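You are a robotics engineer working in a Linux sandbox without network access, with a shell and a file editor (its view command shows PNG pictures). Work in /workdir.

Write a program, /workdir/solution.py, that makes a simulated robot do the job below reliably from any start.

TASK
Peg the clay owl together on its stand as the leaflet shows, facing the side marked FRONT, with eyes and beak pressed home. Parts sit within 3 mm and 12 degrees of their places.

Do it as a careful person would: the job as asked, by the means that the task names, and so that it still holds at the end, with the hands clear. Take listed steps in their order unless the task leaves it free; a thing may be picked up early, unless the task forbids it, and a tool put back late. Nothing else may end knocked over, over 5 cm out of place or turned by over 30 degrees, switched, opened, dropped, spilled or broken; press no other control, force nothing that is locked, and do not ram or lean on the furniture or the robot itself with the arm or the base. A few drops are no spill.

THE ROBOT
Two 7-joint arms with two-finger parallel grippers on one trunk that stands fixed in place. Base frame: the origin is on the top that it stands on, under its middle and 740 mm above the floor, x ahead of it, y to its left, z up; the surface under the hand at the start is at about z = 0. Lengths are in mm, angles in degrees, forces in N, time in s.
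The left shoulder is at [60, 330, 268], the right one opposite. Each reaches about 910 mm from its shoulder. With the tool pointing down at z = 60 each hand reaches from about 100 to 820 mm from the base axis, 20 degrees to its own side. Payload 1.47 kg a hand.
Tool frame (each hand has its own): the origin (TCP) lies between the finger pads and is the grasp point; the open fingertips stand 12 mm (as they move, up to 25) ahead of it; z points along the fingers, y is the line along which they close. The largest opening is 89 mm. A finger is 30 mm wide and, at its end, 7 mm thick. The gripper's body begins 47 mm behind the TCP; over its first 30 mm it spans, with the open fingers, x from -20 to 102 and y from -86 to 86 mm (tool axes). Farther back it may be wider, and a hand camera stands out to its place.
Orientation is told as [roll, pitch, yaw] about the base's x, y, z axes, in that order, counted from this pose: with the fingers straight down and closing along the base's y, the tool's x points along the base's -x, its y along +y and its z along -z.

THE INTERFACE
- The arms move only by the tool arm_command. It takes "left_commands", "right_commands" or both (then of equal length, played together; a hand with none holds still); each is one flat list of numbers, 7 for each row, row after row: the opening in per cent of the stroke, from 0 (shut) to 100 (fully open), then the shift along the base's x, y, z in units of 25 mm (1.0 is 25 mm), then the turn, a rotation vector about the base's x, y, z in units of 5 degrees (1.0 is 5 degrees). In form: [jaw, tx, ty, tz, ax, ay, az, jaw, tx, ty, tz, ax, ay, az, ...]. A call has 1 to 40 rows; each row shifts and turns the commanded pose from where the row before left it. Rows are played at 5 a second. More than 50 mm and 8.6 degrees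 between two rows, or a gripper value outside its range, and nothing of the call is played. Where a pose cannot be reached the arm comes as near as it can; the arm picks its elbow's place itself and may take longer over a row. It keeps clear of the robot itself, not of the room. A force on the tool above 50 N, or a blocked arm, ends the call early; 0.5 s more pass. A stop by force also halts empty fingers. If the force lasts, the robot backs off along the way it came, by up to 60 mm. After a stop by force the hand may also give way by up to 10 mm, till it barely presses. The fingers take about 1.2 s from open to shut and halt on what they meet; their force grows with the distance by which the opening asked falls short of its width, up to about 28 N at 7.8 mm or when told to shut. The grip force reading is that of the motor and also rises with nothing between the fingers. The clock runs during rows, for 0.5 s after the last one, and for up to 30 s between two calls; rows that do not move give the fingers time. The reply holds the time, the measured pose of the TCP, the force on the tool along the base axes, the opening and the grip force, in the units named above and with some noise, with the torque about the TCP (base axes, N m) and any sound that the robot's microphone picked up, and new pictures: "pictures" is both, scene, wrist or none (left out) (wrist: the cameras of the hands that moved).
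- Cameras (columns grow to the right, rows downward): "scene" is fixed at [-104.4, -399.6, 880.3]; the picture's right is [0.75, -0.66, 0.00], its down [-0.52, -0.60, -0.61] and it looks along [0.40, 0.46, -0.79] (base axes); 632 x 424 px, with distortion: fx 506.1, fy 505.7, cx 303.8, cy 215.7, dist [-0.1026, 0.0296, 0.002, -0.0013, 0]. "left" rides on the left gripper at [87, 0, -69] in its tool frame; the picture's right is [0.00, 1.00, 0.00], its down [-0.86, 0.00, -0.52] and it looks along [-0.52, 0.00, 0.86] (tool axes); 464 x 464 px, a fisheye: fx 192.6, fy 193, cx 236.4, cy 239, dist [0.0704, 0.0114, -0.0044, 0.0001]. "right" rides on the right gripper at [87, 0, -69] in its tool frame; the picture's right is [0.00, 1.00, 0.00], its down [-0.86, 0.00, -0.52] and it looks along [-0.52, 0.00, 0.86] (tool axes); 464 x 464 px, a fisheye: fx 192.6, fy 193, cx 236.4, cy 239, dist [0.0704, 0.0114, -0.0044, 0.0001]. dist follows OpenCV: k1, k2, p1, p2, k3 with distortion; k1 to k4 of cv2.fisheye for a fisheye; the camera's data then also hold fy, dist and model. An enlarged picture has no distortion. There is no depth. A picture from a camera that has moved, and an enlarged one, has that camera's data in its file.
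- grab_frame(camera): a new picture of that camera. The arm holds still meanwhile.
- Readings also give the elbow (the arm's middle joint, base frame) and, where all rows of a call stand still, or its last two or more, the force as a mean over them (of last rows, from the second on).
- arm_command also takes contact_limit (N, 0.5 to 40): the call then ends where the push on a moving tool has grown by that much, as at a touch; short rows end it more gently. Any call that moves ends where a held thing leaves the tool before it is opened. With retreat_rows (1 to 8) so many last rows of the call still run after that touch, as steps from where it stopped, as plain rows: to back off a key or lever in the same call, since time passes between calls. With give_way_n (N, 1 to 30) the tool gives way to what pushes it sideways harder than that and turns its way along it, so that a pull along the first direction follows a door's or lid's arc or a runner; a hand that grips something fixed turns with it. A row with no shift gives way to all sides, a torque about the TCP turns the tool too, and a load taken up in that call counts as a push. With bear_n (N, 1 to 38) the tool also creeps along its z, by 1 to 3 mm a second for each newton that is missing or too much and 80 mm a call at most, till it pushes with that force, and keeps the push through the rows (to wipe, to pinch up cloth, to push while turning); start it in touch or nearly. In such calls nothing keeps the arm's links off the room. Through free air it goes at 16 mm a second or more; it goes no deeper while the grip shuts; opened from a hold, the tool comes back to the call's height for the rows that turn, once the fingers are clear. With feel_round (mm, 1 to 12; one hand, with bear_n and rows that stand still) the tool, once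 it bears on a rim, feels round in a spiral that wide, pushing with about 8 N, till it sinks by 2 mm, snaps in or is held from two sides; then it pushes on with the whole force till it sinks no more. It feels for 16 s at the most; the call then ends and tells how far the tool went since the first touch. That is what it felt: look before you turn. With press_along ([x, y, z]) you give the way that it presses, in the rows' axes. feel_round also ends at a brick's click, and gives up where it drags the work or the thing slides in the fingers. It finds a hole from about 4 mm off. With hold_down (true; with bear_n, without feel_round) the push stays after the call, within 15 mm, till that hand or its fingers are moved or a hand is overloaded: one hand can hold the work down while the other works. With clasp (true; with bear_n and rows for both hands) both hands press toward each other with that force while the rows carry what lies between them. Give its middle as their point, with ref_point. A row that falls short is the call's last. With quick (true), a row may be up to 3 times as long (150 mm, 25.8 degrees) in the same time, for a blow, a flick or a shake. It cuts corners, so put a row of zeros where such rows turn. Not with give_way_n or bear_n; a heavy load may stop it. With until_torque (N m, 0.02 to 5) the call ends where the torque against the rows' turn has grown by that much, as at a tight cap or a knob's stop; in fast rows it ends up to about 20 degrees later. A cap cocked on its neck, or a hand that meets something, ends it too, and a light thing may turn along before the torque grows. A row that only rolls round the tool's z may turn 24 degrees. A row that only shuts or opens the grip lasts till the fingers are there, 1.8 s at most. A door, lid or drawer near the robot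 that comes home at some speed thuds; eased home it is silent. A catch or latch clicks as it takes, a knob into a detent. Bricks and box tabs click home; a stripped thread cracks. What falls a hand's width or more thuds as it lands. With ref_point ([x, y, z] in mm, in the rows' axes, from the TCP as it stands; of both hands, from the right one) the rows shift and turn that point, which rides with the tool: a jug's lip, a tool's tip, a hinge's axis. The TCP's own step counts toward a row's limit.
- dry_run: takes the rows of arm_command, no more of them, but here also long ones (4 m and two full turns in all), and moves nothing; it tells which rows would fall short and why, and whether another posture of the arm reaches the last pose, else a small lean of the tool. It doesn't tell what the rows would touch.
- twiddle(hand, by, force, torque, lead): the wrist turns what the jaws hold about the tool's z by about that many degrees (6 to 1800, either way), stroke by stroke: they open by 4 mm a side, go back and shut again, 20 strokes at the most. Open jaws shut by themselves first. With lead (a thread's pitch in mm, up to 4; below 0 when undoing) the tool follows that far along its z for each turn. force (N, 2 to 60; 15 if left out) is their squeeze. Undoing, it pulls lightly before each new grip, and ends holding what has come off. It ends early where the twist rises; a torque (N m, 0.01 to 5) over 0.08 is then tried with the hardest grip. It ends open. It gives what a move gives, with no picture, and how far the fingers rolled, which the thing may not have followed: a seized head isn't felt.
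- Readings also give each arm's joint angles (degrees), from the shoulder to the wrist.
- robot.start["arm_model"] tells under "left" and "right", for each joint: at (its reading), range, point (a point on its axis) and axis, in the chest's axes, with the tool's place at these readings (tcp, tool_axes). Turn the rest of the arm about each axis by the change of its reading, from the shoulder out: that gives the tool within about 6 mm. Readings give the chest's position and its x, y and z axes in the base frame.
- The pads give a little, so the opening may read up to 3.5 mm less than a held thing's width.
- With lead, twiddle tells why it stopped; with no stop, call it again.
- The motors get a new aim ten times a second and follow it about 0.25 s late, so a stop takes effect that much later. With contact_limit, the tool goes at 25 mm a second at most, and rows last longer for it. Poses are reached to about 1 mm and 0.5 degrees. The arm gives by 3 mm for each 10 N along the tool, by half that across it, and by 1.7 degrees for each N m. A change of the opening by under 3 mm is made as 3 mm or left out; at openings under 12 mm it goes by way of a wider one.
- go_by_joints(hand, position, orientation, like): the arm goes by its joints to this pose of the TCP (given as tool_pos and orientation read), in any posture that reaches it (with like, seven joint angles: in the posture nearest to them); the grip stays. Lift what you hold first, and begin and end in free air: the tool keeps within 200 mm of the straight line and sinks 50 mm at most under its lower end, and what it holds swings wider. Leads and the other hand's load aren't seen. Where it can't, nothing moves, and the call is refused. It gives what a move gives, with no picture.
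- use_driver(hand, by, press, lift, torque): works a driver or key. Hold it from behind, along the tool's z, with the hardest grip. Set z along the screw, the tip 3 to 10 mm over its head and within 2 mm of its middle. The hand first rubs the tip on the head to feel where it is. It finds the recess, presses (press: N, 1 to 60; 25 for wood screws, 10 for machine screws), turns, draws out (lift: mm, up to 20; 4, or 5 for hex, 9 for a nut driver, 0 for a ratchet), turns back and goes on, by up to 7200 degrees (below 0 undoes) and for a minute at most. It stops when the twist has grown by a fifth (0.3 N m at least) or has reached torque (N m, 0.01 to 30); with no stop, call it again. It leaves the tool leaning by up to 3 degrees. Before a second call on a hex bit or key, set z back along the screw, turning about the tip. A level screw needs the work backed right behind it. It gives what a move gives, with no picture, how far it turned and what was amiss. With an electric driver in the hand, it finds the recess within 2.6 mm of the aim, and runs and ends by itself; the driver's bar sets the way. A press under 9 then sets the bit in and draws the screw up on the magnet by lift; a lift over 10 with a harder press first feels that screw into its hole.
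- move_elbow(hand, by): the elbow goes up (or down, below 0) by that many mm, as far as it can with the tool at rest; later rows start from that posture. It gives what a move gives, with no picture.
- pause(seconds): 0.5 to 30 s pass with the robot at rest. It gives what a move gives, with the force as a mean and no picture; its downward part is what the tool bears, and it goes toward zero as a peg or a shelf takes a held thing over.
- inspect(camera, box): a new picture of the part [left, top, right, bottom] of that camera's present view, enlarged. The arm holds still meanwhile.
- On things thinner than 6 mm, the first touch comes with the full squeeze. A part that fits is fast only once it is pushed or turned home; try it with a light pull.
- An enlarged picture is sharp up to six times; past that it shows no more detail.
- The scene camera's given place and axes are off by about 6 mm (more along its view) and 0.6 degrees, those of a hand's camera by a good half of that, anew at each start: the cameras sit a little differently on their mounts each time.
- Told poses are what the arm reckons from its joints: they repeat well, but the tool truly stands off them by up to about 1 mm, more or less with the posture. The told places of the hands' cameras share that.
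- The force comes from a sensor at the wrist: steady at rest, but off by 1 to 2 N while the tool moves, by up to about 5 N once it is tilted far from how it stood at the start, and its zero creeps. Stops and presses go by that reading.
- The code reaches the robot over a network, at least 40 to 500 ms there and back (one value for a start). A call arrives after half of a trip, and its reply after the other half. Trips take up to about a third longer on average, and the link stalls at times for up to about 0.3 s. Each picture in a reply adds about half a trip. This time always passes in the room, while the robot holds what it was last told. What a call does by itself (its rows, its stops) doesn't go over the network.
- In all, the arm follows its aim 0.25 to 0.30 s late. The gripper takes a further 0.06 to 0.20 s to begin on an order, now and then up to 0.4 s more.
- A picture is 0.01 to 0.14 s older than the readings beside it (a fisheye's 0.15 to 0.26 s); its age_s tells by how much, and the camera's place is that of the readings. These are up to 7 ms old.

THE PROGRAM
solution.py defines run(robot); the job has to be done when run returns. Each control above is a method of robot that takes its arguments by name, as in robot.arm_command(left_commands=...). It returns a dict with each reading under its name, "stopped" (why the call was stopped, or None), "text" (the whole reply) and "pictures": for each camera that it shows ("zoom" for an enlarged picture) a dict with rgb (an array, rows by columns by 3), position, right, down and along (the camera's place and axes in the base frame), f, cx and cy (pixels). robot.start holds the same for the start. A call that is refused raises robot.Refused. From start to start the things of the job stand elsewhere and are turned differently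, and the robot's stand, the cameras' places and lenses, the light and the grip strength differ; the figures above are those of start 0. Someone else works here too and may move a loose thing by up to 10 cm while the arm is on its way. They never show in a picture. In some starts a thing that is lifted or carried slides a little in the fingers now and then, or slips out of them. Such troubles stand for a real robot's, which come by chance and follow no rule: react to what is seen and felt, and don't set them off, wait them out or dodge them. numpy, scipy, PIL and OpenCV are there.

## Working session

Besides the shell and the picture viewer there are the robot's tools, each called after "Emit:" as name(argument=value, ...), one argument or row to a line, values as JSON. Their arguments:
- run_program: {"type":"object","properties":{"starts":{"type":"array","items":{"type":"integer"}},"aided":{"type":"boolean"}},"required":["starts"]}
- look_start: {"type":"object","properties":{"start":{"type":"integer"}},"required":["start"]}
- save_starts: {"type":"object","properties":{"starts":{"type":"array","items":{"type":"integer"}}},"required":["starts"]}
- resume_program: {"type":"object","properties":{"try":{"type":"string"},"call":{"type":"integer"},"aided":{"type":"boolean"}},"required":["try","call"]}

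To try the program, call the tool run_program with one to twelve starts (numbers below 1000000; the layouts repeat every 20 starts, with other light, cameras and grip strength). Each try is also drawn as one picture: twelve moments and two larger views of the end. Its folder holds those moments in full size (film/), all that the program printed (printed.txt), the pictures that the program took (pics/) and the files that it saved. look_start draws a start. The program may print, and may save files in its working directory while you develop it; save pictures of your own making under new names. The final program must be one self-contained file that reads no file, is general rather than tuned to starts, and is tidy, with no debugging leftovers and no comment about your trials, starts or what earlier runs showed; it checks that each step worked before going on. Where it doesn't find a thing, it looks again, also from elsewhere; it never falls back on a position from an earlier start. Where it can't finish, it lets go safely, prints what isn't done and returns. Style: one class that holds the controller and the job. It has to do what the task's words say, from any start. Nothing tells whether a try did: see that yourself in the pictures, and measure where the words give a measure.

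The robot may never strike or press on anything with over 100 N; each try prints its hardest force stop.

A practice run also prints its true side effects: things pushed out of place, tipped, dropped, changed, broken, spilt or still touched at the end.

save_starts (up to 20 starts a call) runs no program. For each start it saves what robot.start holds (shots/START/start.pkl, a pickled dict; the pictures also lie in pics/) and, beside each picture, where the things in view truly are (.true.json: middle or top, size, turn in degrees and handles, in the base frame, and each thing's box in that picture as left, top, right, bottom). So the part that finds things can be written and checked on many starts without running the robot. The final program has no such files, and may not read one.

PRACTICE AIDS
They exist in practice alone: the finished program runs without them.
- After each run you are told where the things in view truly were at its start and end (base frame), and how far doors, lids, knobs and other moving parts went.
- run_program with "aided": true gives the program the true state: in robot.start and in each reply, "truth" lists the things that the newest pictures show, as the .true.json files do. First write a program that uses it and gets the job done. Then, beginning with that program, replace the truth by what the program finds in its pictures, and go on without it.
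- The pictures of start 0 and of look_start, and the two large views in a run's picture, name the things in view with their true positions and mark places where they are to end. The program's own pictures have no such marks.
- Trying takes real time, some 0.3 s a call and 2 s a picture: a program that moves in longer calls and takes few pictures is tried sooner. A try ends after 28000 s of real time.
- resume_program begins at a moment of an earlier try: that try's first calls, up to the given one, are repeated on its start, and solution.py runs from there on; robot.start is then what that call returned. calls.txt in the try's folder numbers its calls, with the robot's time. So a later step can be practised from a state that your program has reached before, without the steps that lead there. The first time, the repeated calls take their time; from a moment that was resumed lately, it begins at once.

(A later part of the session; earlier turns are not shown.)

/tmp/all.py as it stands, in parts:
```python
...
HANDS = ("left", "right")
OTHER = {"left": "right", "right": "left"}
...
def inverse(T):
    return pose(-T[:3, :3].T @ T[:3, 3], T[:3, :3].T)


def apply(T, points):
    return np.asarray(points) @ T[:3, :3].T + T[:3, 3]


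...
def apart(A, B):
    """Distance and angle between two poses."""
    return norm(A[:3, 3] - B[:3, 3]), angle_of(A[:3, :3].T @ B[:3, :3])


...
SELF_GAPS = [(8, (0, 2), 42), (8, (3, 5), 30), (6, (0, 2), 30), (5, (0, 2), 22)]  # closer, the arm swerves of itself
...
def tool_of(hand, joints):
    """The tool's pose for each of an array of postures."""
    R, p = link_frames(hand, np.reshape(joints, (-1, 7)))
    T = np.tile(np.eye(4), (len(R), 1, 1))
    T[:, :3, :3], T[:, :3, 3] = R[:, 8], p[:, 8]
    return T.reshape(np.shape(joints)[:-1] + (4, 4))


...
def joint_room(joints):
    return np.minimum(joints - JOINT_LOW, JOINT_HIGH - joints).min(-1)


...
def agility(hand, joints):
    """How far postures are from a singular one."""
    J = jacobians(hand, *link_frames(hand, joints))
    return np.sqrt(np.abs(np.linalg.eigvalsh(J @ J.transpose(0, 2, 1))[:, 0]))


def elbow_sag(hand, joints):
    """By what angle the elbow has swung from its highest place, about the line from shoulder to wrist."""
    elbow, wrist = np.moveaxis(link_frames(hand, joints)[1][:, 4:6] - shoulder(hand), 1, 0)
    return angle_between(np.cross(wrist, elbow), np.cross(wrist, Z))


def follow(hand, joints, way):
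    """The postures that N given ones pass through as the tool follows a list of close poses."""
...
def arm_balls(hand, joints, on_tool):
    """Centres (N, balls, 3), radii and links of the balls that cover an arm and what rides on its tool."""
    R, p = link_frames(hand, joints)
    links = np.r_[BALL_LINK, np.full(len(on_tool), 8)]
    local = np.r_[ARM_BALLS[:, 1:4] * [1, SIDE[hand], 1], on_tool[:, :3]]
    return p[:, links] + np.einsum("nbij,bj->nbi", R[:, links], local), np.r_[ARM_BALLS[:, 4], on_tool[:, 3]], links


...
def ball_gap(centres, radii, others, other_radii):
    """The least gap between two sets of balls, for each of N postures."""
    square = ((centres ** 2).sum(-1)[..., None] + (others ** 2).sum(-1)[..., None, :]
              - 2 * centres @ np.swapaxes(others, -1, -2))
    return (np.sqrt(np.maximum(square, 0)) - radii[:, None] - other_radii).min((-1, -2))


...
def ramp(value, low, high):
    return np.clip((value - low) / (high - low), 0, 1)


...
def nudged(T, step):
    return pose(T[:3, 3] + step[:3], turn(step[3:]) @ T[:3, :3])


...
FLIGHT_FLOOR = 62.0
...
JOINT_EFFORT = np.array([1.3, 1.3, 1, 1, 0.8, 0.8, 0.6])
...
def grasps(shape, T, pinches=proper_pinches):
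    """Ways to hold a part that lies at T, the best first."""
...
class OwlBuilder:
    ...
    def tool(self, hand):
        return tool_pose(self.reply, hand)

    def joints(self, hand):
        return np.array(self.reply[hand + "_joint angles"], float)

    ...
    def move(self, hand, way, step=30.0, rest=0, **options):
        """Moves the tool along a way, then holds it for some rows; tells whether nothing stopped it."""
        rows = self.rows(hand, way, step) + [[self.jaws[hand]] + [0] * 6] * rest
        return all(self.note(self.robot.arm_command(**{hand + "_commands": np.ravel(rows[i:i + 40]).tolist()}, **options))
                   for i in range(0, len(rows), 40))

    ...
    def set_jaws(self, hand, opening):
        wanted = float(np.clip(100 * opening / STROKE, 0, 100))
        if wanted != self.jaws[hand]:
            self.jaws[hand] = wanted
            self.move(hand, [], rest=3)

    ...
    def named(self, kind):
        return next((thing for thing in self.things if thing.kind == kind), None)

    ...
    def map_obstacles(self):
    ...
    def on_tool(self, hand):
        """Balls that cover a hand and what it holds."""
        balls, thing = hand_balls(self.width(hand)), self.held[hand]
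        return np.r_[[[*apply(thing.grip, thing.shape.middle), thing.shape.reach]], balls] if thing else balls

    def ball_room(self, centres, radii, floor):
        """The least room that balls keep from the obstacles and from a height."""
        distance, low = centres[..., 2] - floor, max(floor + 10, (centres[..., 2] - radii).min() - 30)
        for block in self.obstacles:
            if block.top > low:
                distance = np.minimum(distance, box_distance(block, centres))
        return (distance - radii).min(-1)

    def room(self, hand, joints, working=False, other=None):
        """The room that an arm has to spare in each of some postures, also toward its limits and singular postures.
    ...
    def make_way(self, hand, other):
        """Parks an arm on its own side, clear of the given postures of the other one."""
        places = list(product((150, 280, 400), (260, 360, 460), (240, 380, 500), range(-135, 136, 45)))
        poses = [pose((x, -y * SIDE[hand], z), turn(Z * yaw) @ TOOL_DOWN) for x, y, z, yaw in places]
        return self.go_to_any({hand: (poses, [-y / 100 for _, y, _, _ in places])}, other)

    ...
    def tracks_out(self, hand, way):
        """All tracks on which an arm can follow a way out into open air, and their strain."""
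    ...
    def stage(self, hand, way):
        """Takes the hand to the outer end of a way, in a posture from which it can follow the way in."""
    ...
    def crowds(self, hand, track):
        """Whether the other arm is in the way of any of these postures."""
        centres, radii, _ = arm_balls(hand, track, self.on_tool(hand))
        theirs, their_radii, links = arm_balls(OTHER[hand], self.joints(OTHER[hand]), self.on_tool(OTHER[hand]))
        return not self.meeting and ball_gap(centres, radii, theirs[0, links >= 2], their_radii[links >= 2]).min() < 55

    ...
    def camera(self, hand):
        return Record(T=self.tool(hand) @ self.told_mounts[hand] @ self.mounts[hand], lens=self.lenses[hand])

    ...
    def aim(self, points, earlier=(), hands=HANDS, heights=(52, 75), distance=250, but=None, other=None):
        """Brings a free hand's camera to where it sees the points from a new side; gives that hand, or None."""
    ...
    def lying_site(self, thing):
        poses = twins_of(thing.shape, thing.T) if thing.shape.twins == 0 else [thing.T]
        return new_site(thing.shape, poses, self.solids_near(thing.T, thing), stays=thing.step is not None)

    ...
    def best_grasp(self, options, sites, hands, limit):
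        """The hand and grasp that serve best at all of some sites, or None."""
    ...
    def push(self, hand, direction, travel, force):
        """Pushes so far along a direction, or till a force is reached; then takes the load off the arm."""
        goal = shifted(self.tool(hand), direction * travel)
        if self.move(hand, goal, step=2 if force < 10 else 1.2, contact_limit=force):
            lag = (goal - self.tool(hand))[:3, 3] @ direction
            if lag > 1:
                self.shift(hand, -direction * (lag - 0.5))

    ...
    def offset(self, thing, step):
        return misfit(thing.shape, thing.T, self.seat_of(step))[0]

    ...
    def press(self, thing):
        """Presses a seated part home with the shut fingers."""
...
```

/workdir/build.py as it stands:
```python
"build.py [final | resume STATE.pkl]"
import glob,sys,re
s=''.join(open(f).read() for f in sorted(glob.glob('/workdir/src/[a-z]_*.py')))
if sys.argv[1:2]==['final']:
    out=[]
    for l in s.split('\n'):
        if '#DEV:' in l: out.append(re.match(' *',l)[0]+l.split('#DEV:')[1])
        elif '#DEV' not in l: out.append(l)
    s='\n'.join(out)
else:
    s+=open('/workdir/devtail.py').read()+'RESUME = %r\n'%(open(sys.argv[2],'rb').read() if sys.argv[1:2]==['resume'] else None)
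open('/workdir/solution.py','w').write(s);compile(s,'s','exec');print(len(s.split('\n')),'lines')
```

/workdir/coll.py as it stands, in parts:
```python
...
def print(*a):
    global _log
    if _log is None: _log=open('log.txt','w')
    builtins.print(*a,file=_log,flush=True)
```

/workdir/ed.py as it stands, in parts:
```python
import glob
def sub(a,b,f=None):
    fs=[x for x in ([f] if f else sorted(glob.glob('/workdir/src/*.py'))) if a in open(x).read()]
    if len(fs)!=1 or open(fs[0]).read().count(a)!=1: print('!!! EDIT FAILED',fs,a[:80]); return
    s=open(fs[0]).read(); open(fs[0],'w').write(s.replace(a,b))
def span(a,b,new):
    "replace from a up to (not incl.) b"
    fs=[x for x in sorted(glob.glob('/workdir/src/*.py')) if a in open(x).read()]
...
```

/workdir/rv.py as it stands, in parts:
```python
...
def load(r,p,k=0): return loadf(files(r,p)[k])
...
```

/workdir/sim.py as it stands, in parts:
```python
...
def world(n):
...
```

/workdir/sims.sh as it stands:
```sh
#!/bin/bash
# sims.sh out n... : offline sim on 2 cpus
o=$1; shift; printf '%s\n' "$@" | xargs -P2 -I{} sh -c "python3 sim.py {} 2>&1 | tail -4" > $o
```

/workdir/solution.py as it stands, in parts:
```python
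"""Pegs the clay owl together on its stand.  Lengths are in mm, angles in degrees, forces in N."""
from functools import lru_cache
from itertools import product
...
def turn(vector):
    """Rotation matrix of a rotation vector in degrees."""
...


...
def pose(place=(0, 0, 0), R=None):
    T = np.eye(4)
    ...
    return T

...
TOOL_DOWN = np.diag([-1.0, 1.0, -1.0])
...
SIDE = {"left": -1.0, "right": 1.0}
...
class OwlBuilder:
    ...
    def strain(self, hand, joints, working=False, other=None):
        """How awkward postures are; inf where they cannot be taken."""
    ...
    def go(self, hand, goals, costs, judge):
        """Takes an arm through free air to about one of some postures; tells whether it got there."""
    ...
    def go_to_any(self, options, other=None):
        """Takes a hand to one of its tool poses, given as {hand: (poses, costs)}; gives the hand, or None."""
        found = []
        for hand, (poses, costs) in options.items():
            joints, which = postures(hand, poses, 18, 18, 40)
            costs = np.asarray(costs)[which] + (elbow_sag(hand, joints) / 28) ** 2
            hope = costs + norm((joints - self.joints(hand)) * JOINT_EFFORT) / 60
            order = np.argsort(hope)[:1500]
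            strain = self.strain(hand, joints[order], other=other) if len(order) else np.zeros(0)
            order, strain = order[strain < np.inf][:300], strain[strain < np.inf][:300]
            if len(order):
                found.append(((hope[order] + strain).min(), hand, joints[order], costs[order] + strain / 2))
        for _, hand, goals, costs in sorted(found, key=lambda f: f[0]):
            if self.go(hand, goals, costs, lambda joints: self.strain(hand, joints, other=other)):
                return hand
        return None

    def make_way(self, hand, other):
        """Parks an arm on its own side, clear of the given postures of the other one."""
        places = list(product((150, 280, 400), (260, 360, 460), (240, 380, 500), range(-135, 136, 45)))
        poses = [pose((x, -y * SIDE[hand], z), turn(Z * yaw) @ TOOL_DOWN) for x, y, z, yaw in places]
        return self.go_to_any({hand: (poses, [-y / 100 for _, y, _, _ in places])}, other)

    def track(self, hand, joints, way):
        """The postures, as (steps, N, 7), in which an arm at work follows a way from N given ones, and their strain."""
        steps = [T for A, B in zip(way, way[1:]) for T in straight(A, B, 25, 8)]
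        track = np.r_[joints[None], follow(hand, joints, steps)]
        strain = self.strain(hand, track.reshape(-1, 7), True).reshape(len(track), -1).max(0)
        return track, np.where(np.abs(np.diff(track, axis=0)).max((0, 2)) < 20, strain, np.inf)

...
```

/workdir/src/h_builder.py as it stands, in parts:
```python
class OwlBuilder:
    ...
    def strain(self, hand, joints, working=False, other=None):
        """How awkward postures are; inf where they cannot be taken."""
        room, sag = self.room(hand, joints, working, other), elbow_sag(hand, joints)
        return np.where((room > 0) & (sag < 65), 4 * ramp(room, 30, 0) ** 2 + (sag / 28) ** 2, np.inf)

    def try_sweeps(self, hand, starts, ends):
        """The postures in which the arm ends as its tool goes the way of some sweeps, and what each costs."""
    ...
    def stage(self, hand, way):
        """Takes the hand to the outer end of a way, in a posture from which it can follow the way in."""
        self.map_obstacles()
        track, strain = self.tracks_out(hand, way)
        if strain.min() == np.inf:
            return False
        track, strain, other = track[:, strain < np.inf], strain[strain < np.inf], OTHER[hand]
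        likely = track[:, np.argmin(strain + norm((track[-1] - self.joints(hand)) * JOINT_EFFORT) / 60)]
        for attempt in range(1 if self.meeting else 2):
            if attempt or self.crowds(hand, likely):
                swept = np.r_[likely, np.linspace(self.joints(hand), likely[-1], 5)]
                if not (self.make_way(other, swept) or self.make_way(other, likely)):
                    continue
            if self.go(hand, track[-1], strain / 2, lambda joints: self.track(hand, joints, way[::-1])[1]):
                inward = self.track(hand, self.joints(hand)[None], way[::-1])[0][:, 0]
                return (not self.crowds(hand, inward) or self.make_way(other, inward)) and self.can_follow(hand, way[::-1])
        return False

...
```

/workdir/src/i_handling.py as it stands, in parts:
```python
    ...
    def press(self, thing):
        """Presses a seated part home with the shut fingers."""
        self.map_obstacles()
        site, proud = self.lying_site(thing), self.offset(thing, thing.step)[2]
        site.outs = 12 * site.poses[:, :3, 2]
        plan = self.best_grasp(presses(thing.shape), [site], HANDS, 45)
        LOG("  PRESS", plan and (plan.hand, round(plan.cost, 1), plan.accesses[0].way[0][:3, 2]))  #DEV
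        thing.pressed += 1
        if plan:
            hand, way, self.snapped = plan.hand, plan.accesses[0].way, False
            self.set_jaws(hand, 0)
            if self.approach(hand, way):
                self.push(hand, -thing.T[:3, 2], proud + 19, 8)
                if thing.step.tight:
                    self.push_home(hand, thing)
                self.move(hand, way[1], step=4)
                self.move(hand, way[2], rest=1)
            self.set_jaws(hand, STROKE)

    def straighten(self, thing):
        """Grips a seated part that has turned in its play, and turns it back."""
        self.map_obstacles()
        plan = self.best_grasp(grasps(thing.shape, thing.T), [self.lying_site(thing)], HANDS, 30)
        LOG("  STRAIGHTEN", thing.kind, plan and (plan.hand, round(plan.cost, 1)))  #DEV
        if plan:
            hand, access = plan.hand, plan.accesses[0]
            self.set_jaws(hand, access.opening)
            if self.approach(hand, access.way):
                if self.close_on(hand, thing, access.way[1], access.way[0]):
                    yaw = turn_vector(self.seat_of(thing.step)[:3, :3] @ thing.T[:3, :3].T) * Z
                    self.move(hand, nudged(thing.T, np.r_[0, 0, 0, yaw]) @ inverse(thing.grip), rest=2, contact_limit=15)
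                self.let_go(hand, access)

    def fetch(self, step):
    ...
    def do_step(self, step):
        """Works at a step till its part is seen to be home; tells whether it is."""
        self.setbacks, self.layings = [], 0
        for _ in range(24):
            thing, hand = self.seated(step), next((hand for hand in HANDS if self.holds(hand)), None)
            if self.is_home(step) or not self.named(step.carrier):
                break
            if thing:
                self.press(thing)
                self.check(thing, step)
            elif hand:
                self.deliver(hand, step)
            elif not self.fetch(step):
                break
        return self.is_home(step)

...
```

```bash
cd /workdir && cat > t40.py <<'E'
"collect failing stagings"
from sim import *
import sys,copy
cases=[]
for n in map(int,sys.argv[2:]):
    b=world(n); rng=np.random.default_rng(n); parts=[t for t in b.things if t.shape.grips]
    for i in range(20):
        t=parts[rng.integers(len(parts))]; h=HANDS[rng.integers(2)]
        b.aim(apply(b.named('stand').T,60*Z),[b.camera(x) for x in HANDS],[h],(20,32,45),230)
        b.map_obstacles(); G=grasps(t.shape,t.T)[:400]; g=G[rng.integers(len(G))]; G=[x for x in G if apart(x.tool,g.tool)[1]<25]
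        p=b.best_grasp(G,[b.lying_site(t)],[h],14)
        if p:
            r={k:v for k,v in b.reply.items() if k!='pictures'}; way=p.accesses[0].way
            if not b.stage(h,way):
                tr,st=b.tracks_out(h,way); g=tr[-1][st<np.inf]; rm=b.room(h,g)
                print(n,h,b.joints(h).round(),b.room(h,b.joints(h)[None]).round(),'->',g[rm.argmax()].round(),len(g),(rm>0).sum(),rm.max().round(),way[-1][:3,3].round(),'other',b.tool(OTHER[h])[:3,3].round(),flush=True)
                cases.append((n,h,r,way))
pickle.dump(cases,open(sys.argv[1],'wb'))
E
(python3 t40.py c1.pkl 8 9 3 5 > o1 & python3 t40.py c2.pkl 6 12 11 17 > o2; wait); cat o1 o2 | tr -s ' '
```

```text
8 left [ 39. 15. -6. 106. 8. 78. 70.] [58.] -> [-54. -43. 107. 111. 30. 89. 148.] 6 6 29.0 [232. -16. 119.] other [ 400. -360. 380.]
9 left [ 42. -11. 37. 151. -53. 49. -12.] [24.] -> [ 80. 45. -8. 72. 9. 54. 163.] 5 0 -39.0 [ 238. -343. 117.] other [433. -14. 207.]
9 right [28. 29. 14. 87. 5. 85. 96.] [57.] -> [ 81. -19. -46. 158. 143. -54. -28.] 9 0 -3.0 [ 238. -340. 118.] other [400. 460. 240.]
9 right [30. 41. 11. 71. 12. 92. 2.] [30.] -> [ -83. -36. 74. 141. -139. -58. 142.] 14 14 41.0 [ 318. -275. 136.] other [280. 460. 380.]
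3 left [ 44. 18. -10. 104. 18. 85. 107.] [28.] -> [-34. 16. 106. 147. -42. 16. 28.] 7 7 12.0 [ 168. -119. 142.] other [ 400. -460. 240.]
3 right [ 36. -20. 32. 146. -9. 49. -140.] [43.] -> [ 80. 31. -134. 159. -161. -52. 120.] 5 0 -3.0 [ 146. -425. 121.] other [400. 360. 500.]
5 right [ 26. 12. 11. 104. 25. 66. 10.] [48.] -> [ 152. 50. -116. 154. -137. -72. 141.] 4 4 11.0 [ 121. -172. 137.] other [400. 460. 500.]
5 left [ 68. 9. -43. 117. 14. 82. 89.] [55.] -> [ 53. 40. 27. 89. -6. 39. -38.] 15 0 -2.0 [ 217. -332. 120.] other [ 280. -360. 500.]
6 right [41. 21. 1. 98. 12. 71. 18.] [1.] -> [ -0. 4. 10. 129. 3. 43. 148.] 19 0 -0.0 [ 524. -241. 140.] other [ 366. -235. 138.]
12 left [ 19. 13. -13. 119. 33. 78. 34.] [22.] -> [ 159. 47. -130. 161. -151. -42. 27.] 2 2 8.0 [232. 239. 120.] other [426. -11. 119.]
12 left [ 14. -6. -21. 149. 49. 70. 128.] [16.] -> [136. 11. -85. 132. 21. 46. -59.] 30 0 -79.0 [331. -30. 140.] other [426. -11. 119.]
12 left [ 19. 13. -13. 119. 33. 78. 32.] [20.] -> [-107. -56. 122. 76. -134. -74. -75.] 26 0 -93.0 [426. -16. 117.] other [426. -11. 119.]
11 left [ 73. -9. -36. 136. 16. 51. 40.] [59.] -> [ 151. 37. -136. 157. -161. -55. 86.] 5 0 -39.0 [197. 281. 144.] other [ 400. -460. 240.]
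17 left [-78. -9. 112. 121. 19. 81. 91.] [31.] -> [124. -39. -52. 155. 161. -55. -86.] 5 0 -34.0 [107. 189. 142.] other [ 400. -360. 240.]
17 left [ 4. -12. -1. 146. 33. 81. -63.] [43.] -> [ 38. 19. 51. 117. -25. 52. -97.] 13 0 -14.0 [ 118. -178. 139.] other [ 382. -138. 117.]
```

```bash
cd /workdir && cat > t41.py <<'E'
from sim import *
C=pickle.load(open('c1.pkl','rb'))+pickle.load(open('c2.pkl','rb'))
def parts(b,hand,joints):
    centres, radii, links = arm_balls(hand, joints, b.on_tool(hand))
    outer = (links >= 2); margins = np.select([links == 8, links == 6], [10,22], 32)
    room = [b.ball_room(centres[:, outer], (radii + margins)[outer], FLIGHT_FLOOR),2 * (joint_room(np.atleast_2d(joints)) - 12), 300 * (agility(hand, joints) - 0.095)]
    for link, (first, last), gap in SELF_GAPS:
        a, c = links == link, (first <= links) & (links <= last)
        room.append(2 * (ball_gap(centres[:, a], radii[a], centres[:, c], radii[c]) - gap))
    th,tr,tl=arm_balls(OTHER[hand],b.joints(OTHER[hand]),b.on_tool(OTHER[hand])); room.append(ball_gap(centres,radii,th[0],tr)-42)
    return np.array(room).T.round()
if __name__=='__main__':
  for i,(n,h,r,way) in enumerate(C):
    b=world(n); b.reply=r; b.robot.r=dict(r,stopped=None); b.map_obstacles(); o=OTHER[h]
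    b.set_jaws(h,32)
    tr,st=b.tracks_out(h,way); g=tr[-1][st<np.inf]; P=parts(b,h,g)
    t0=time.time(); ok=b.stage(h,way); P=parts(b,h,g)
    print(i,n,h,ok,round(time.time()-t0),'goal',P[P.min(1).argmax()],'other',b.joints(o).round(),parts(b,o,b.joints(o)[None])[0])
E
python3 t41.py | tr -s ' '
```

```text
0 8 left True 1 goal [ 19. 29. 77. 455. 95. 565. 357. 106.] other [ 13. -26. -14. 116. -6. 89. -89.] [ 24. 101. 105. 406. 86. 560. 342. 106.]
1 9 left True 1 goal [ 17. 29. 49. 804. 93. 688. 445. 29.] other [ 34. -17. -16. 87. -5. 109. -73.] [ 35. 114. 76. 478. 91. 664. 419. 29.]
2 9 right True 1 goal [ 18. 18. 85. 56. 82. 108. 177. 232.] other [ 15. -25. -31. 135. -14. 67. 36.] [125. 63. 98. 452. 79. 462. 274. 324.]
3 9 right True 2 goal [ 37. 38. 76. 245. 98. 278. 247. 223.] other [ 66. -69. -8. 136. -8. 114. -120.] [127. 63. 146. 61. 82. 346. 274. 279.]
4 3 left False 5 goal [ 42. 41. 26. 400. 79. 205. 110. 12.] other [ -13. -21. -7. 136. -3. 65. -109.] [ 22. 63. 113. 382. 80. 462. 273. 287.]
5 3 right True 3 goal [ 21. 9. 56. 8. 93. 53. 170. 343.] other [ 23. -16. -33. 84. -9. 109. 123.] [125. 80. 62. 503. 96. 671. 425. 325.]
6 5 right True 2 goal [ 11. 22. 80. 89. 88. 140. 195. 306.] other [ 67. -32. -51. 82. -28. 116. 52.] [125. 99. 54. 512. 82. 674. 428. 308.]
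7 5 left True 1 goal [ 20. 99. 69. 791. 88. 619. 420. 18.] other [ -7. -16. 13. 87. 4. 109. 142.] [ 30. 41. 77. 480. 98. 661. 419. 18.]
8 6 right False 11 goal [ 30. 33. 96. 549. 93. 503. 300. -0.] other [ 86. 45. -17. 75. -29. 70. 110.] [ 48. 106. 54. 802. 89. 688. 439. 1.]
9 12 left True 1 goal [ 20. 8. 67. 50. 82. 83. 162. 36.] other [ 65. 28. -18. 100. -12. 75. 142.] [ 30. 43. 81. 638. 96. 619. 389. 34.]
10 12 left True 4 goal [ 40. 77. 94. 436. 85. 330. 214. 154.] other [ 20. -16. -6. 87. -2. 109. -122.] [ 0. 83. 78. 497. 82. 664. 419. 154.]
11 12 left False 9 goal [ 18. 18. 49. 532. 85. 546. 438. -93.] other [ 65. 28. -18. 100. -12. 75. 142.] [ 30. 43. 81. 638. 96. 619. 389. 27.]
12 11 left True 2 goal [ 44. 3. 66. 3. 86. 70. 183. 267.] other [ 37. 42. -52. 107. -139. -81. -2.] [ 30. 4. 92. 287. 60. 428. 370. 273.]
13 17 left True 1 goal [ 42. 17. 90. 8. 96. 81. 175. 303.] other [ 145. 29. -154. 139. 13. 68. 73.] [ 57. 18. 106. 322. 81. 432. 259. 285.]
14 17 left True 1 goal [ 40. 101. 67. 587. 82. 457. 319. 10.] other [ 155. -44. -101. 117. 131. -64. 73.] [ 28. 15. 79. 364. 84. 420. 341. 10.]
```

```bash
cd /workdir && cat > e1.py <<'E'
from ed import *
sub('''        for attempt in range(1 if self.meeting else 2):
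            if attempt or self.crowds(hand, likely):
''','''        for attempt in range(1 if self.meeting else 3):
            if attempt == 2:
                self.make_way(hand, None)
            if attempt or self.crowds(hand, likely):
''')
sub('''        room, sag = self.room(hand, joints, working, other), elbow_sag(hand, joints)
        return np.where((room > 0) & (sag < 65), 4 * ramp(room, 30, 0) ** 2 + (sag / 28) ** 2, np.inf)
''','''        room, sag = self.room(hand, joints, working, other), elbow_sag(hand, joints)
        wound = (joints[:, 2] / 115) ** 4 + 2 * (joints[:, 5] < 0)
        return np.where((room > 0) & (sag < 65), 4 * ramp(room, 30, 0) ** 2 + (sag / 28) ** 2 + wound, np.inf)
''')
sub('''        self.map_obstacles()
        for hand in HANDS:
            self.make_way(hand, None)
''','''        self.map_obstacles()
        for hand in [hand for hand in HANDS if not self.make_way(hand, None)]:
            self.make_way(hand, None)
''')
sub('''        """Grips a seated part that has turned in its play, and turns it back."""
''','''        """Grips a part that sits on the post, turns it straight in its play and pushes it down."""
''')
sub('''                    self.move(hand, nudged(thing.T, np.r_[0, 0, 0, yaw]) @ inverse(thing.grip), rest=2, contact_limit=15)
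''','''                    self.move(hand, nudged(thing.T, np.r_[0, 0, 0, yaw]) @ inverse(thing.grip), rest=2, contact_limit=15)
                    self.push(hand, -Z, self.offset(thing, thing.step)[2] + 2, 12)
''')
sub('''        thing.pressed += 1
''','')
sub('''                self.press(thing)
''','''                (self.straighten if thing.shape.bulky else self.press)(thing)
                thing.pressed += 1
''')
E
PYTHONPATH=. python3 e1.py; grep -n "bulky" src/*.py | head -3; python3 t41.py | tr -s ' ' | cut -c1-22 | tr '\n' ';'
sed -i 's/ok=b.stage(h/b.set_jaws(h,p.accesses[0].opening); ok=b.stage(h/' t39.py; (python3 t39.py 8 9 3 > o1 & python3 t39.py 6 12 11 > o2; wait); cat o1 o2
```

```text
src/c_solids.py:133:                  area=ConvexHull(clay).area / 3.3, bulky=main.half.min() > 15,
src/g_grasps.py:101:            edges = (np.abs(PAD_PLACES) * [-1, 1] + [15.2, 0] - np.abs(half * axis @ R[:, ::2])) / (2 if shape.bulky else 1)
src/i_handling.py:516:                (self.straighten if thing.shape.bulky else self.press)(thing)
0 8 left True 1 goal [;1 9 left True 2 goal [;2 9 right True 0 goal ;3 9 right False 6 goal;4 3 left True 4 goal [;5 3 right True 5 goal ;6 5 right True 1 goal ;7 5 left True 1 goal [;8 6 right True 9 goal ;9 12 left True 4 goal ;10 12 left False 11 go;11 12 left False 11 go;12 11 left True 3 goal;13 17 left True 1 goal;14 17 left True 0 goal;[0, 42, 2, 37] 94 [ 59.  26.  27. 118.  28.  64.  83.] 0.10810810810810811
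[0, 42, 0, 36] 69 [ 63.  23.  30. 129.  30.  54.  98.] 0.05555555555555555
```

```bash
cd /workdir && cat > t42.py <<'E'
from t41 import *
n,h,r,way=C[11]
b=world(n); b.reply=r; b.robot.r=dict(r,stopped=None); b.map_obstacles(); o=OTHER[h]
ts=b.try_sweeps; cnt=[0]
def f(hand,starts,ends):
    e,c=ts(hand,starts,ends)
    if cnt[0] in(0,6,12,20):
        count = int((np.abs(ends - starts) * JOINT_EFFORT).max() / 4) + 3
        track = np.r_[starts[None], follow(hand, starts, tool_of(hand, np.linspace(starts, ends, count)[1:]))]
        for k in range(2): print(cnt[0],starts[k].round(),ends[k].round(),tool_of(hand,ends[k])[:3,3].round(),e[k].round(),parts(b,hand,track[:,k]).min(0))
    cnt[0]+=1
    return e,c
b.try_sweeps=f
print(b.make_way(o,None),cnt)
E
V=1 python3 t42.py | tr -s ' '
```

```text
0 [ 65. 28. -18. 100. -12. 75. 142.] [ -0. -16. 9. 87. 2. 109. 144.] [ 400. -260. 500.] [ 49. -18. -27. 87. -9. 109. 156.] [-31. 15. 68. 466. 94. 619. 389. 20.]
0 [ 65. 28. -18. 100. -12. 75. 142.] [ 4. -25. 6. 139. 3. 66. 54.] [ 400. -260. 240.] [ 43. -28. -28. 138. -14. 67. 69.] [-64. 43. 81. 357. 80. 444. 263. 20.]
6 [ 61. 3. -17. 84. 6. 93. 135.] [ -37. -29. 28. 139. 14. 68. -108.] [ 400. -360. 240.] [ 55. -42. -48. 138. -31. 75. -67.] [-135. 55. 64. 315. 80. 444. 265. 149.]
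6 [ 55. -0. -13. 108. 12. 110. 82.] [ -37. -29. 28. 139. 14. 68. -108.] [ 400. -360. 240.] [ 46. -36. -43. 138. -25. 72. -72.] [-106. 57. 95. 317. 81. 441. 263. 182.]
12 [ 26. 3. -16. 64. 35. 118. 2.] [ -18. -55. -0. 108. -0. 127. -108.] [ 150. -360. 500.] [ 30. -58. -8. 107. -9. 130. -70.] [-102. 72. 41. 221. 86. 514. 370. 280.]
12 [ 51. 0. -30. 100. -31. 58. 111.] [ -18. -55. -0. 108. -0. 127. -108.] [ 150. -360. 500.] [ 69. -63. -11. 105. -14. 137. -36.] [-173. 59. 70. 206. 80. 499. 375. 341.]
20 [ 41. -3. -11. 63. -11. 141. 32.] [ 125. 36. -138. 138. 24. 71. -72.] [ 400. -360. 240.] [ 24. -28. -25. 139. -13. 67. -39.] [-51. 50. 51. 361. 60. 438. 259. 267.]
20 [ 68. -6. -5. 126. 36. 84. 155.] [ 103. 34. -135. 136. -155. -71. 90.] [ 280. -360. 240.] [ 42. -67. -33. 154. -31. 90. -17.] [-160. 16. -8. 118. 78. 246. 179. 80.]
no route right 183 160
None [28]
```

```bash
cd /workdir && cat > e1.py <<'E'
from ed import *
span('''    def make_way(self''','''    def track(self''','''    def make_way(self, hand, other):
        """Parks an arm clear of the given postures of the other one, on its own side if it can."""
        places = list(product((150, 280, 400, 520), (260, 360, 460), (240, 380, 500), range(-135, 136, 45)))
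        poses = [pose((x, -y * SIDE[hand], z), turn(Z * yaw) @ TOOL_DOWN) for x, y, z, yaw in places]
        if self.go_to_any({hand: (poses, [-y / 100 for _, y, _, _ in places])}, other):
            return True
        goals, judge = self.random.normal(self.joints(hand), 30, (500, 7)), partial(self.strain, hand, other=other)
        goals = goals[judge(goals) < np.inf]
        return len(goals) and self.go(hand, goals, tool_of(hand, goals)[:, 1, 3] * SIDE[hand] / 100, judge)

''')
sub('lambda joints: self.strain(hand, joints, other=other)','partial(self.strain, hand, other=other)')
sub('from functools import lru_cache','from functools import lru_cache, partial')
E
PYTHONPATH=. python3 e1.py; python3 t41.py | tr -s ' ' | cut -c1-18 | tr '\n' ';'; AIM=1 ./sims.sh o1 17 19 14 16;  cut -c1-900 o1; python3 build.py; python3 -m pyflakes solution.py 2>&1 | head
```

```text
0 8 left True 2 go;1 9 left True 6 go;2 9 right True 0 g;3 9 right True 7 g;4 3 left True 6 go;5 3 right True 7 g;6 5 right True 3 g;7 5 left True 1 go;8 6 right True 6 g;9 12 left True 8 g;10 12 left True 1 ;11 12 left True 1 ;12 11 left True 4 ;13 17 left True 2 ;14 17 left True 1 ;
Still running in the background as job /tmp/bash_jobs.1000/dae5fc247a0a (pid 6468).
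```

```bash
cd /workdir && cut -c1-1200 o1; ps aux | grep sim.py | head -5
```

```text
19 | foot r0/39 >3/0 (6s) | foot l8/24 F LAY l0/39 >6/0 (10s) | tail l0/2 P >0/0 (8s) | body l0/30 >0/30 (4s) | wing r0/5 >1/69 (5s) | wing r0/15 P >0/10 (18s) | head r0/0 >0/0 (5s) | eye l0/40 >0/52 (8s) | eye r3/50 >0/67 (20s) | beak l0/40 >2/48 (7s) | tuft l1/5 P >0/0 (11s) | tuft r4/5 P >0/1 (11s) calls 351 rows 3405
17 | foot l2/29 >4/10 (9s) | foot l0/12 P >1/1 (6s) | tail l0/2 P noaim >0/0 (15s) | body r0/30 >0/29 (4s) | wing r2/45 >0/20 (38s) | wing l8/15 >1/80 (13s) | head r1/0 >0/0 (10s) | eye l0/50 >1/69 (10s) | eye l0/50 >1/68 (11s) | beak l1/50 >3/39 (6s) | tuft r1/5 P >0/1 (11s) | tuft l3/5 P >0/1 (7s) calls 333 rows 3139
14 | foot l0/39 >4/0 (5s) | foot r0/12 P >2/1 (7s) | tail r4/2 P >0/1 (13s) | body r0/30 >0/29 (7s) | wing r0/3 >2/30 (11s) | wing l2/5 >0/69 (4s) | head l2/20 >0/19 (8s) | eye l0/50 >2/69 (19s) | eye l1/50 >0/67 (10s) | beak r0/30 >6/59 (9s) | tuft r1/5 P >0/0 (9s) | tuft l1/5 P >0/1 (8s) calls 331 rows 3228
agent     6478  0.0  0.0   3660  2412 ?        S    13:11   0:00 xargs -P2 -I{} sh -c python3 sim.py {} 2>&1 | tail -4
agent     6490  0.0  0.1   5260  4180 ?        S    13:14   0:00 sh -c python3 sim.py 16 2>&1 | tail -4
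agent     6713  0.0  0.0   4320  2664 ?        S    13:31   0:00 grep sim.py
```

```bash
cat /tmp/bash_jobs.1000/dae5fc247a0a/rc; tail -20 /tmp/bash_jobs.1000/dae5fc247a0a/stdout; ps aux | grep -E "sim.py|python" | head; cd /workdir; ls; wc -l src/*.py
```

```text
agent     6478  0.0  0.0   3660  2412 ?        S    13:11   0:00 xargs -P2 -I{} sh -c python3 sim.py {} 2>&1 | tail -4
agent     6490  0.0  0.1   5260  4180 ?        S    13:14   0:00 sh -c python3 sim.py 16 2>&1 | tail -4
agent     6736  0.0  0.0   4324  2632 ?        S    13:31   0:00 grep -E sim.py|python
build.py
c1.pkl
c2.pkl
col.py
coll.py
dev.py
devtail.py
dv.py
e1.py
ed.py
exp.py
fit1.pkl
k0.py
k1.py
lg.sh
mk.py
mont.py
mounts.pkl
mounts2.pkl
o1
o2
off.py
old
ortho.py
pics
runs
rv.py
shots
sim.py
sims.sh
sm.py
solution.py
src
start0
t1.py
t10.py
t11.py
t12.py
t13.py
t14.py
t15.py
t16.py
t17.py
t18.py
t19.py
t2.py
t20.py
t21.py
t3.py
t30.py
t31.py
t32.py
t33.py
t34.py
t35.py
t36.py
t37.py
t38.py
t39.py
t4.py
t40.py
t41.py
t42.py
t5.py
t6.py
t7.py
t8.py
t9.py
v
wingT.pkl
   149 src/a_geometry.py
   198 src/b_arm.py
   137 src/c_solids.py
    88 src/d_shapes.py
   224 src/e_vision.py
   273 src/f_finding.py
   181 src/g_grasps.py
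   553 src/h_builder.py
   565 src/i_handling.py
  2368 total
```

```bash
kill -- -$(cat /tmp/bash_jobs.1000/dae5fc247a0a/pid); sleep 1; ps aux | grep sim.py | head -3; cd /workdir; cat sim.py; cat sims.sh
```

```text
agent     6761  0.0  0.0   4320  2608 ?        S    13:35   0:00 grep sim.py
import os;os.environ['OPENBLAS_NUM_THREADS']='1'
"offline planner test with truth"
import warnings;warnings.simplefilter('ignore')
import glob,sys,json,pickle,time
_s=''.join(open(f).read() for f in sorted(glob.glob('/workdir/src/[a-z]_*.py')));open('/tmp/all.py','w').write(_s);exec(compile(_s,'/tmp/all.py','exec'))
np.set_printoptions(precision=2,suppress=True,linewidth=200,legacy='1.25')
def LOG(*a):
    if os.environ.get('V'): print(*a)
def SHOW(*a): pass
def truth(n):
    T={}
    for c in('scene','left','right'):
        for t in json.load(open(f'shots/{n}/pics/000_{c}.true.json'))['things']: T[t['name'],tuple(t['centre'])]=t
    return list(T.values())
class Fake:
    class Refused(Exception): pass
    def __init__(s,n): s.start=pickle.load(open(f'shots/{n}/start.pkl','rb')); s.r=dict(s.start,stopped=None); s.n=0
    def arm_command(s,**k):
        s.r=dict(s.r,text='');s.n+=1
        for hand in HANDS:
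            if hand+'_commands' in k:
                T=tool_pose(s.r,hand);W=[]
                for r in np.reshape(k[hand+'_commands'],(-1,7)):
                    assert norm(r[1:4])<=2 and norm(r[4:])*5<=8.6
                    T=pose(T[:3,3]+r[1:4]*25,turn(r[4:]*5)@T[:3,:3]);W.append(T);s.rows+=1
                s.r[hand+'_joint angles']=follow(hand,s.r[hand+'_joint angles'],W)[-1,0];s.r[hand+'_tool_pos']=T[:3,3];s.r[hand+'_orientation']=orientation_of(T);s.r[hand+'_width']=r[0]*.888 if r[0] else s.shut(hand)
        return s.r
    rows=0
    def pause(s,seconds): return s.r
    def dry_run(s,**k): return dict(text="")
def world(n):
    b=OwlBuilder(Fake(n)); tr=truth(n)
    st=np.array([t for t in tr if 'tall' in t['name']][0]['centre'][:2])-[63,200]
    b.edges=np.array([st+[-430,-600],st+[388,600]])
    import builtins
    g=globals(); old=g['table_edges']; g['table_edges']=lambda f:(b.edges,(False,True)); ff=b.find_fixtures; b.find_fixtures=lambda f:None; b.find_room([]); g['table_edges']=old
    b.things=[new_thing('stand',level(*st,0))]
    for t in tr:
        k=t['name'].replace('owl ','').replace('ear ','').replace('peg ',''); s=SHAPES[k]; y,ti=t['yaw'],t['tilt']
        R={'wing':turn(Z*(y+90))@(turn(-X*ti) if ti<85 else turn(Y*ti)),'head':turn(Z*(y+90)),'body':turn(Z*(y+90))}.get(k,turn(Z*(y+(0 if s.grips else 90)))@turn(X*ti))
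        T=pose(t['centre']-R@s.middle,R); lo=lowest(s,T)
        if lo<2: T=shifted(T,-Z*lo)
        elif k in('eye','beak'): T[2,3]=22
        b.things.append(new_thing(k,T))
    return b
def tryall(b,tag,steps=STEPS):
    out=[]
    def shut(hand):
        if b.held[hand]: return b.width(hand)
        w=0
        for t in b.things:
            if t.shape.grips:
                x,y,z=apply(inverse(b.tool(hand))@t.T,t.shape.skin).T
                y=y[(abs(x)<15.2)&(z<fingertip(b.width(hand)-10))&(z>-30)&(abs(y)<b.width(hand)/2)]
                if len(y): w=max(w,np.ptp(y))
        return w
    b.robot.shut=shut
    rng=np.random.default_rng(int(os.environ.get('S',0)))
    def refit(t,views,doubt,carrier=None):
        for h in HANDS:
            if b.held[h] is t and not carrier:
                t.T=nudged(t.T,np.r_[b.tool(h)[:3,:3]@rng.normal(0,[.5,.15,.5]),rng.normal(0,.8 if t.shape.reach<25 else .4,3)]); t.grip=inverse(b.tool(h))@t.T
        return True
    if not os.environ.get('AIM'): b.aim=lambda *a,**k:'left'
    b.refit=refit; b.frame=lambda h:None; b.zoom=lambda h,*a:b.camera(h); b.unmoved=lambda h:True; b.gather=lambda *a:None; b.forget=lambda t:(out.append('F'),b.place(t,shifted(t.T,-Z*lowest(t.shape,t.T)*(lowest(t.shape,t.T)<9 or b.layings>0))))
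    def check(t,step,views=()): t.T=b.seat_of(step); t.step=step; t.snapped=True
    b.check=check
    def wrap(name,f):
        g=getattr(b,name)
        def w(*a,**k):
            r=g(*a,**k); o=f(r,*a)
            if o: out.append(o)
            return r
        setattr(b,name,w)
    tl=lambda a:'%.0f/%d'%(a.cost,angle_between(a.way[0][:3,2],-Z))
    wrap('take',lambda r,h,t,a:h[0]+tl(a)); wrap('insert',lambda r,h,s,a:'>'+tl(a)); wrap('pass_over',lambda r,*a:'P'); wrap('lay',lambda r,*a:'LAY')
    wrap('stage',lambda r,*a:not r and 'NOSTAGE'); wrap('offer',lambda r,*a:not r and 'NOOFFER'); wrap('plan',lambda r,t,s:not r and 'NONE' not in out[-1] and 'NONE@%s'%middle_of(t).round())
    wrap('aim',lambda r,*a:not r and 'noaim')
    for step in steps:
        t0=time.time(); out.append('| '+step.kind)
        cand=[t for t in b.things if t.kind==step.kind and t.step is None]
        if not cand: out.append('absent');continue
        if not b.do_step(step):
            out.append('FAILED'); b.held={h:None for h in HANDS}; cand[0].step=step
        b.seated(step).T=b.seat_of(step); out.append('(%.0fs)'%(time.time()-t0))
    print(tag,' '.join(out),'calls',b.robot.n,'rows',b.robot.rows,flush=True)
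if __name__=='__main__':
    for n in map(int,sys.argv[1:]): tryall(world(n),n)
#!/bin/bash
# sims.sh out n... : offline sim on 2 cpus
o=$1; shift; printf '%s\n' "$@" | xargs -P2 -I{} sh -c "python3 sim.py {} 2>&1 | tail -4" > $o
```

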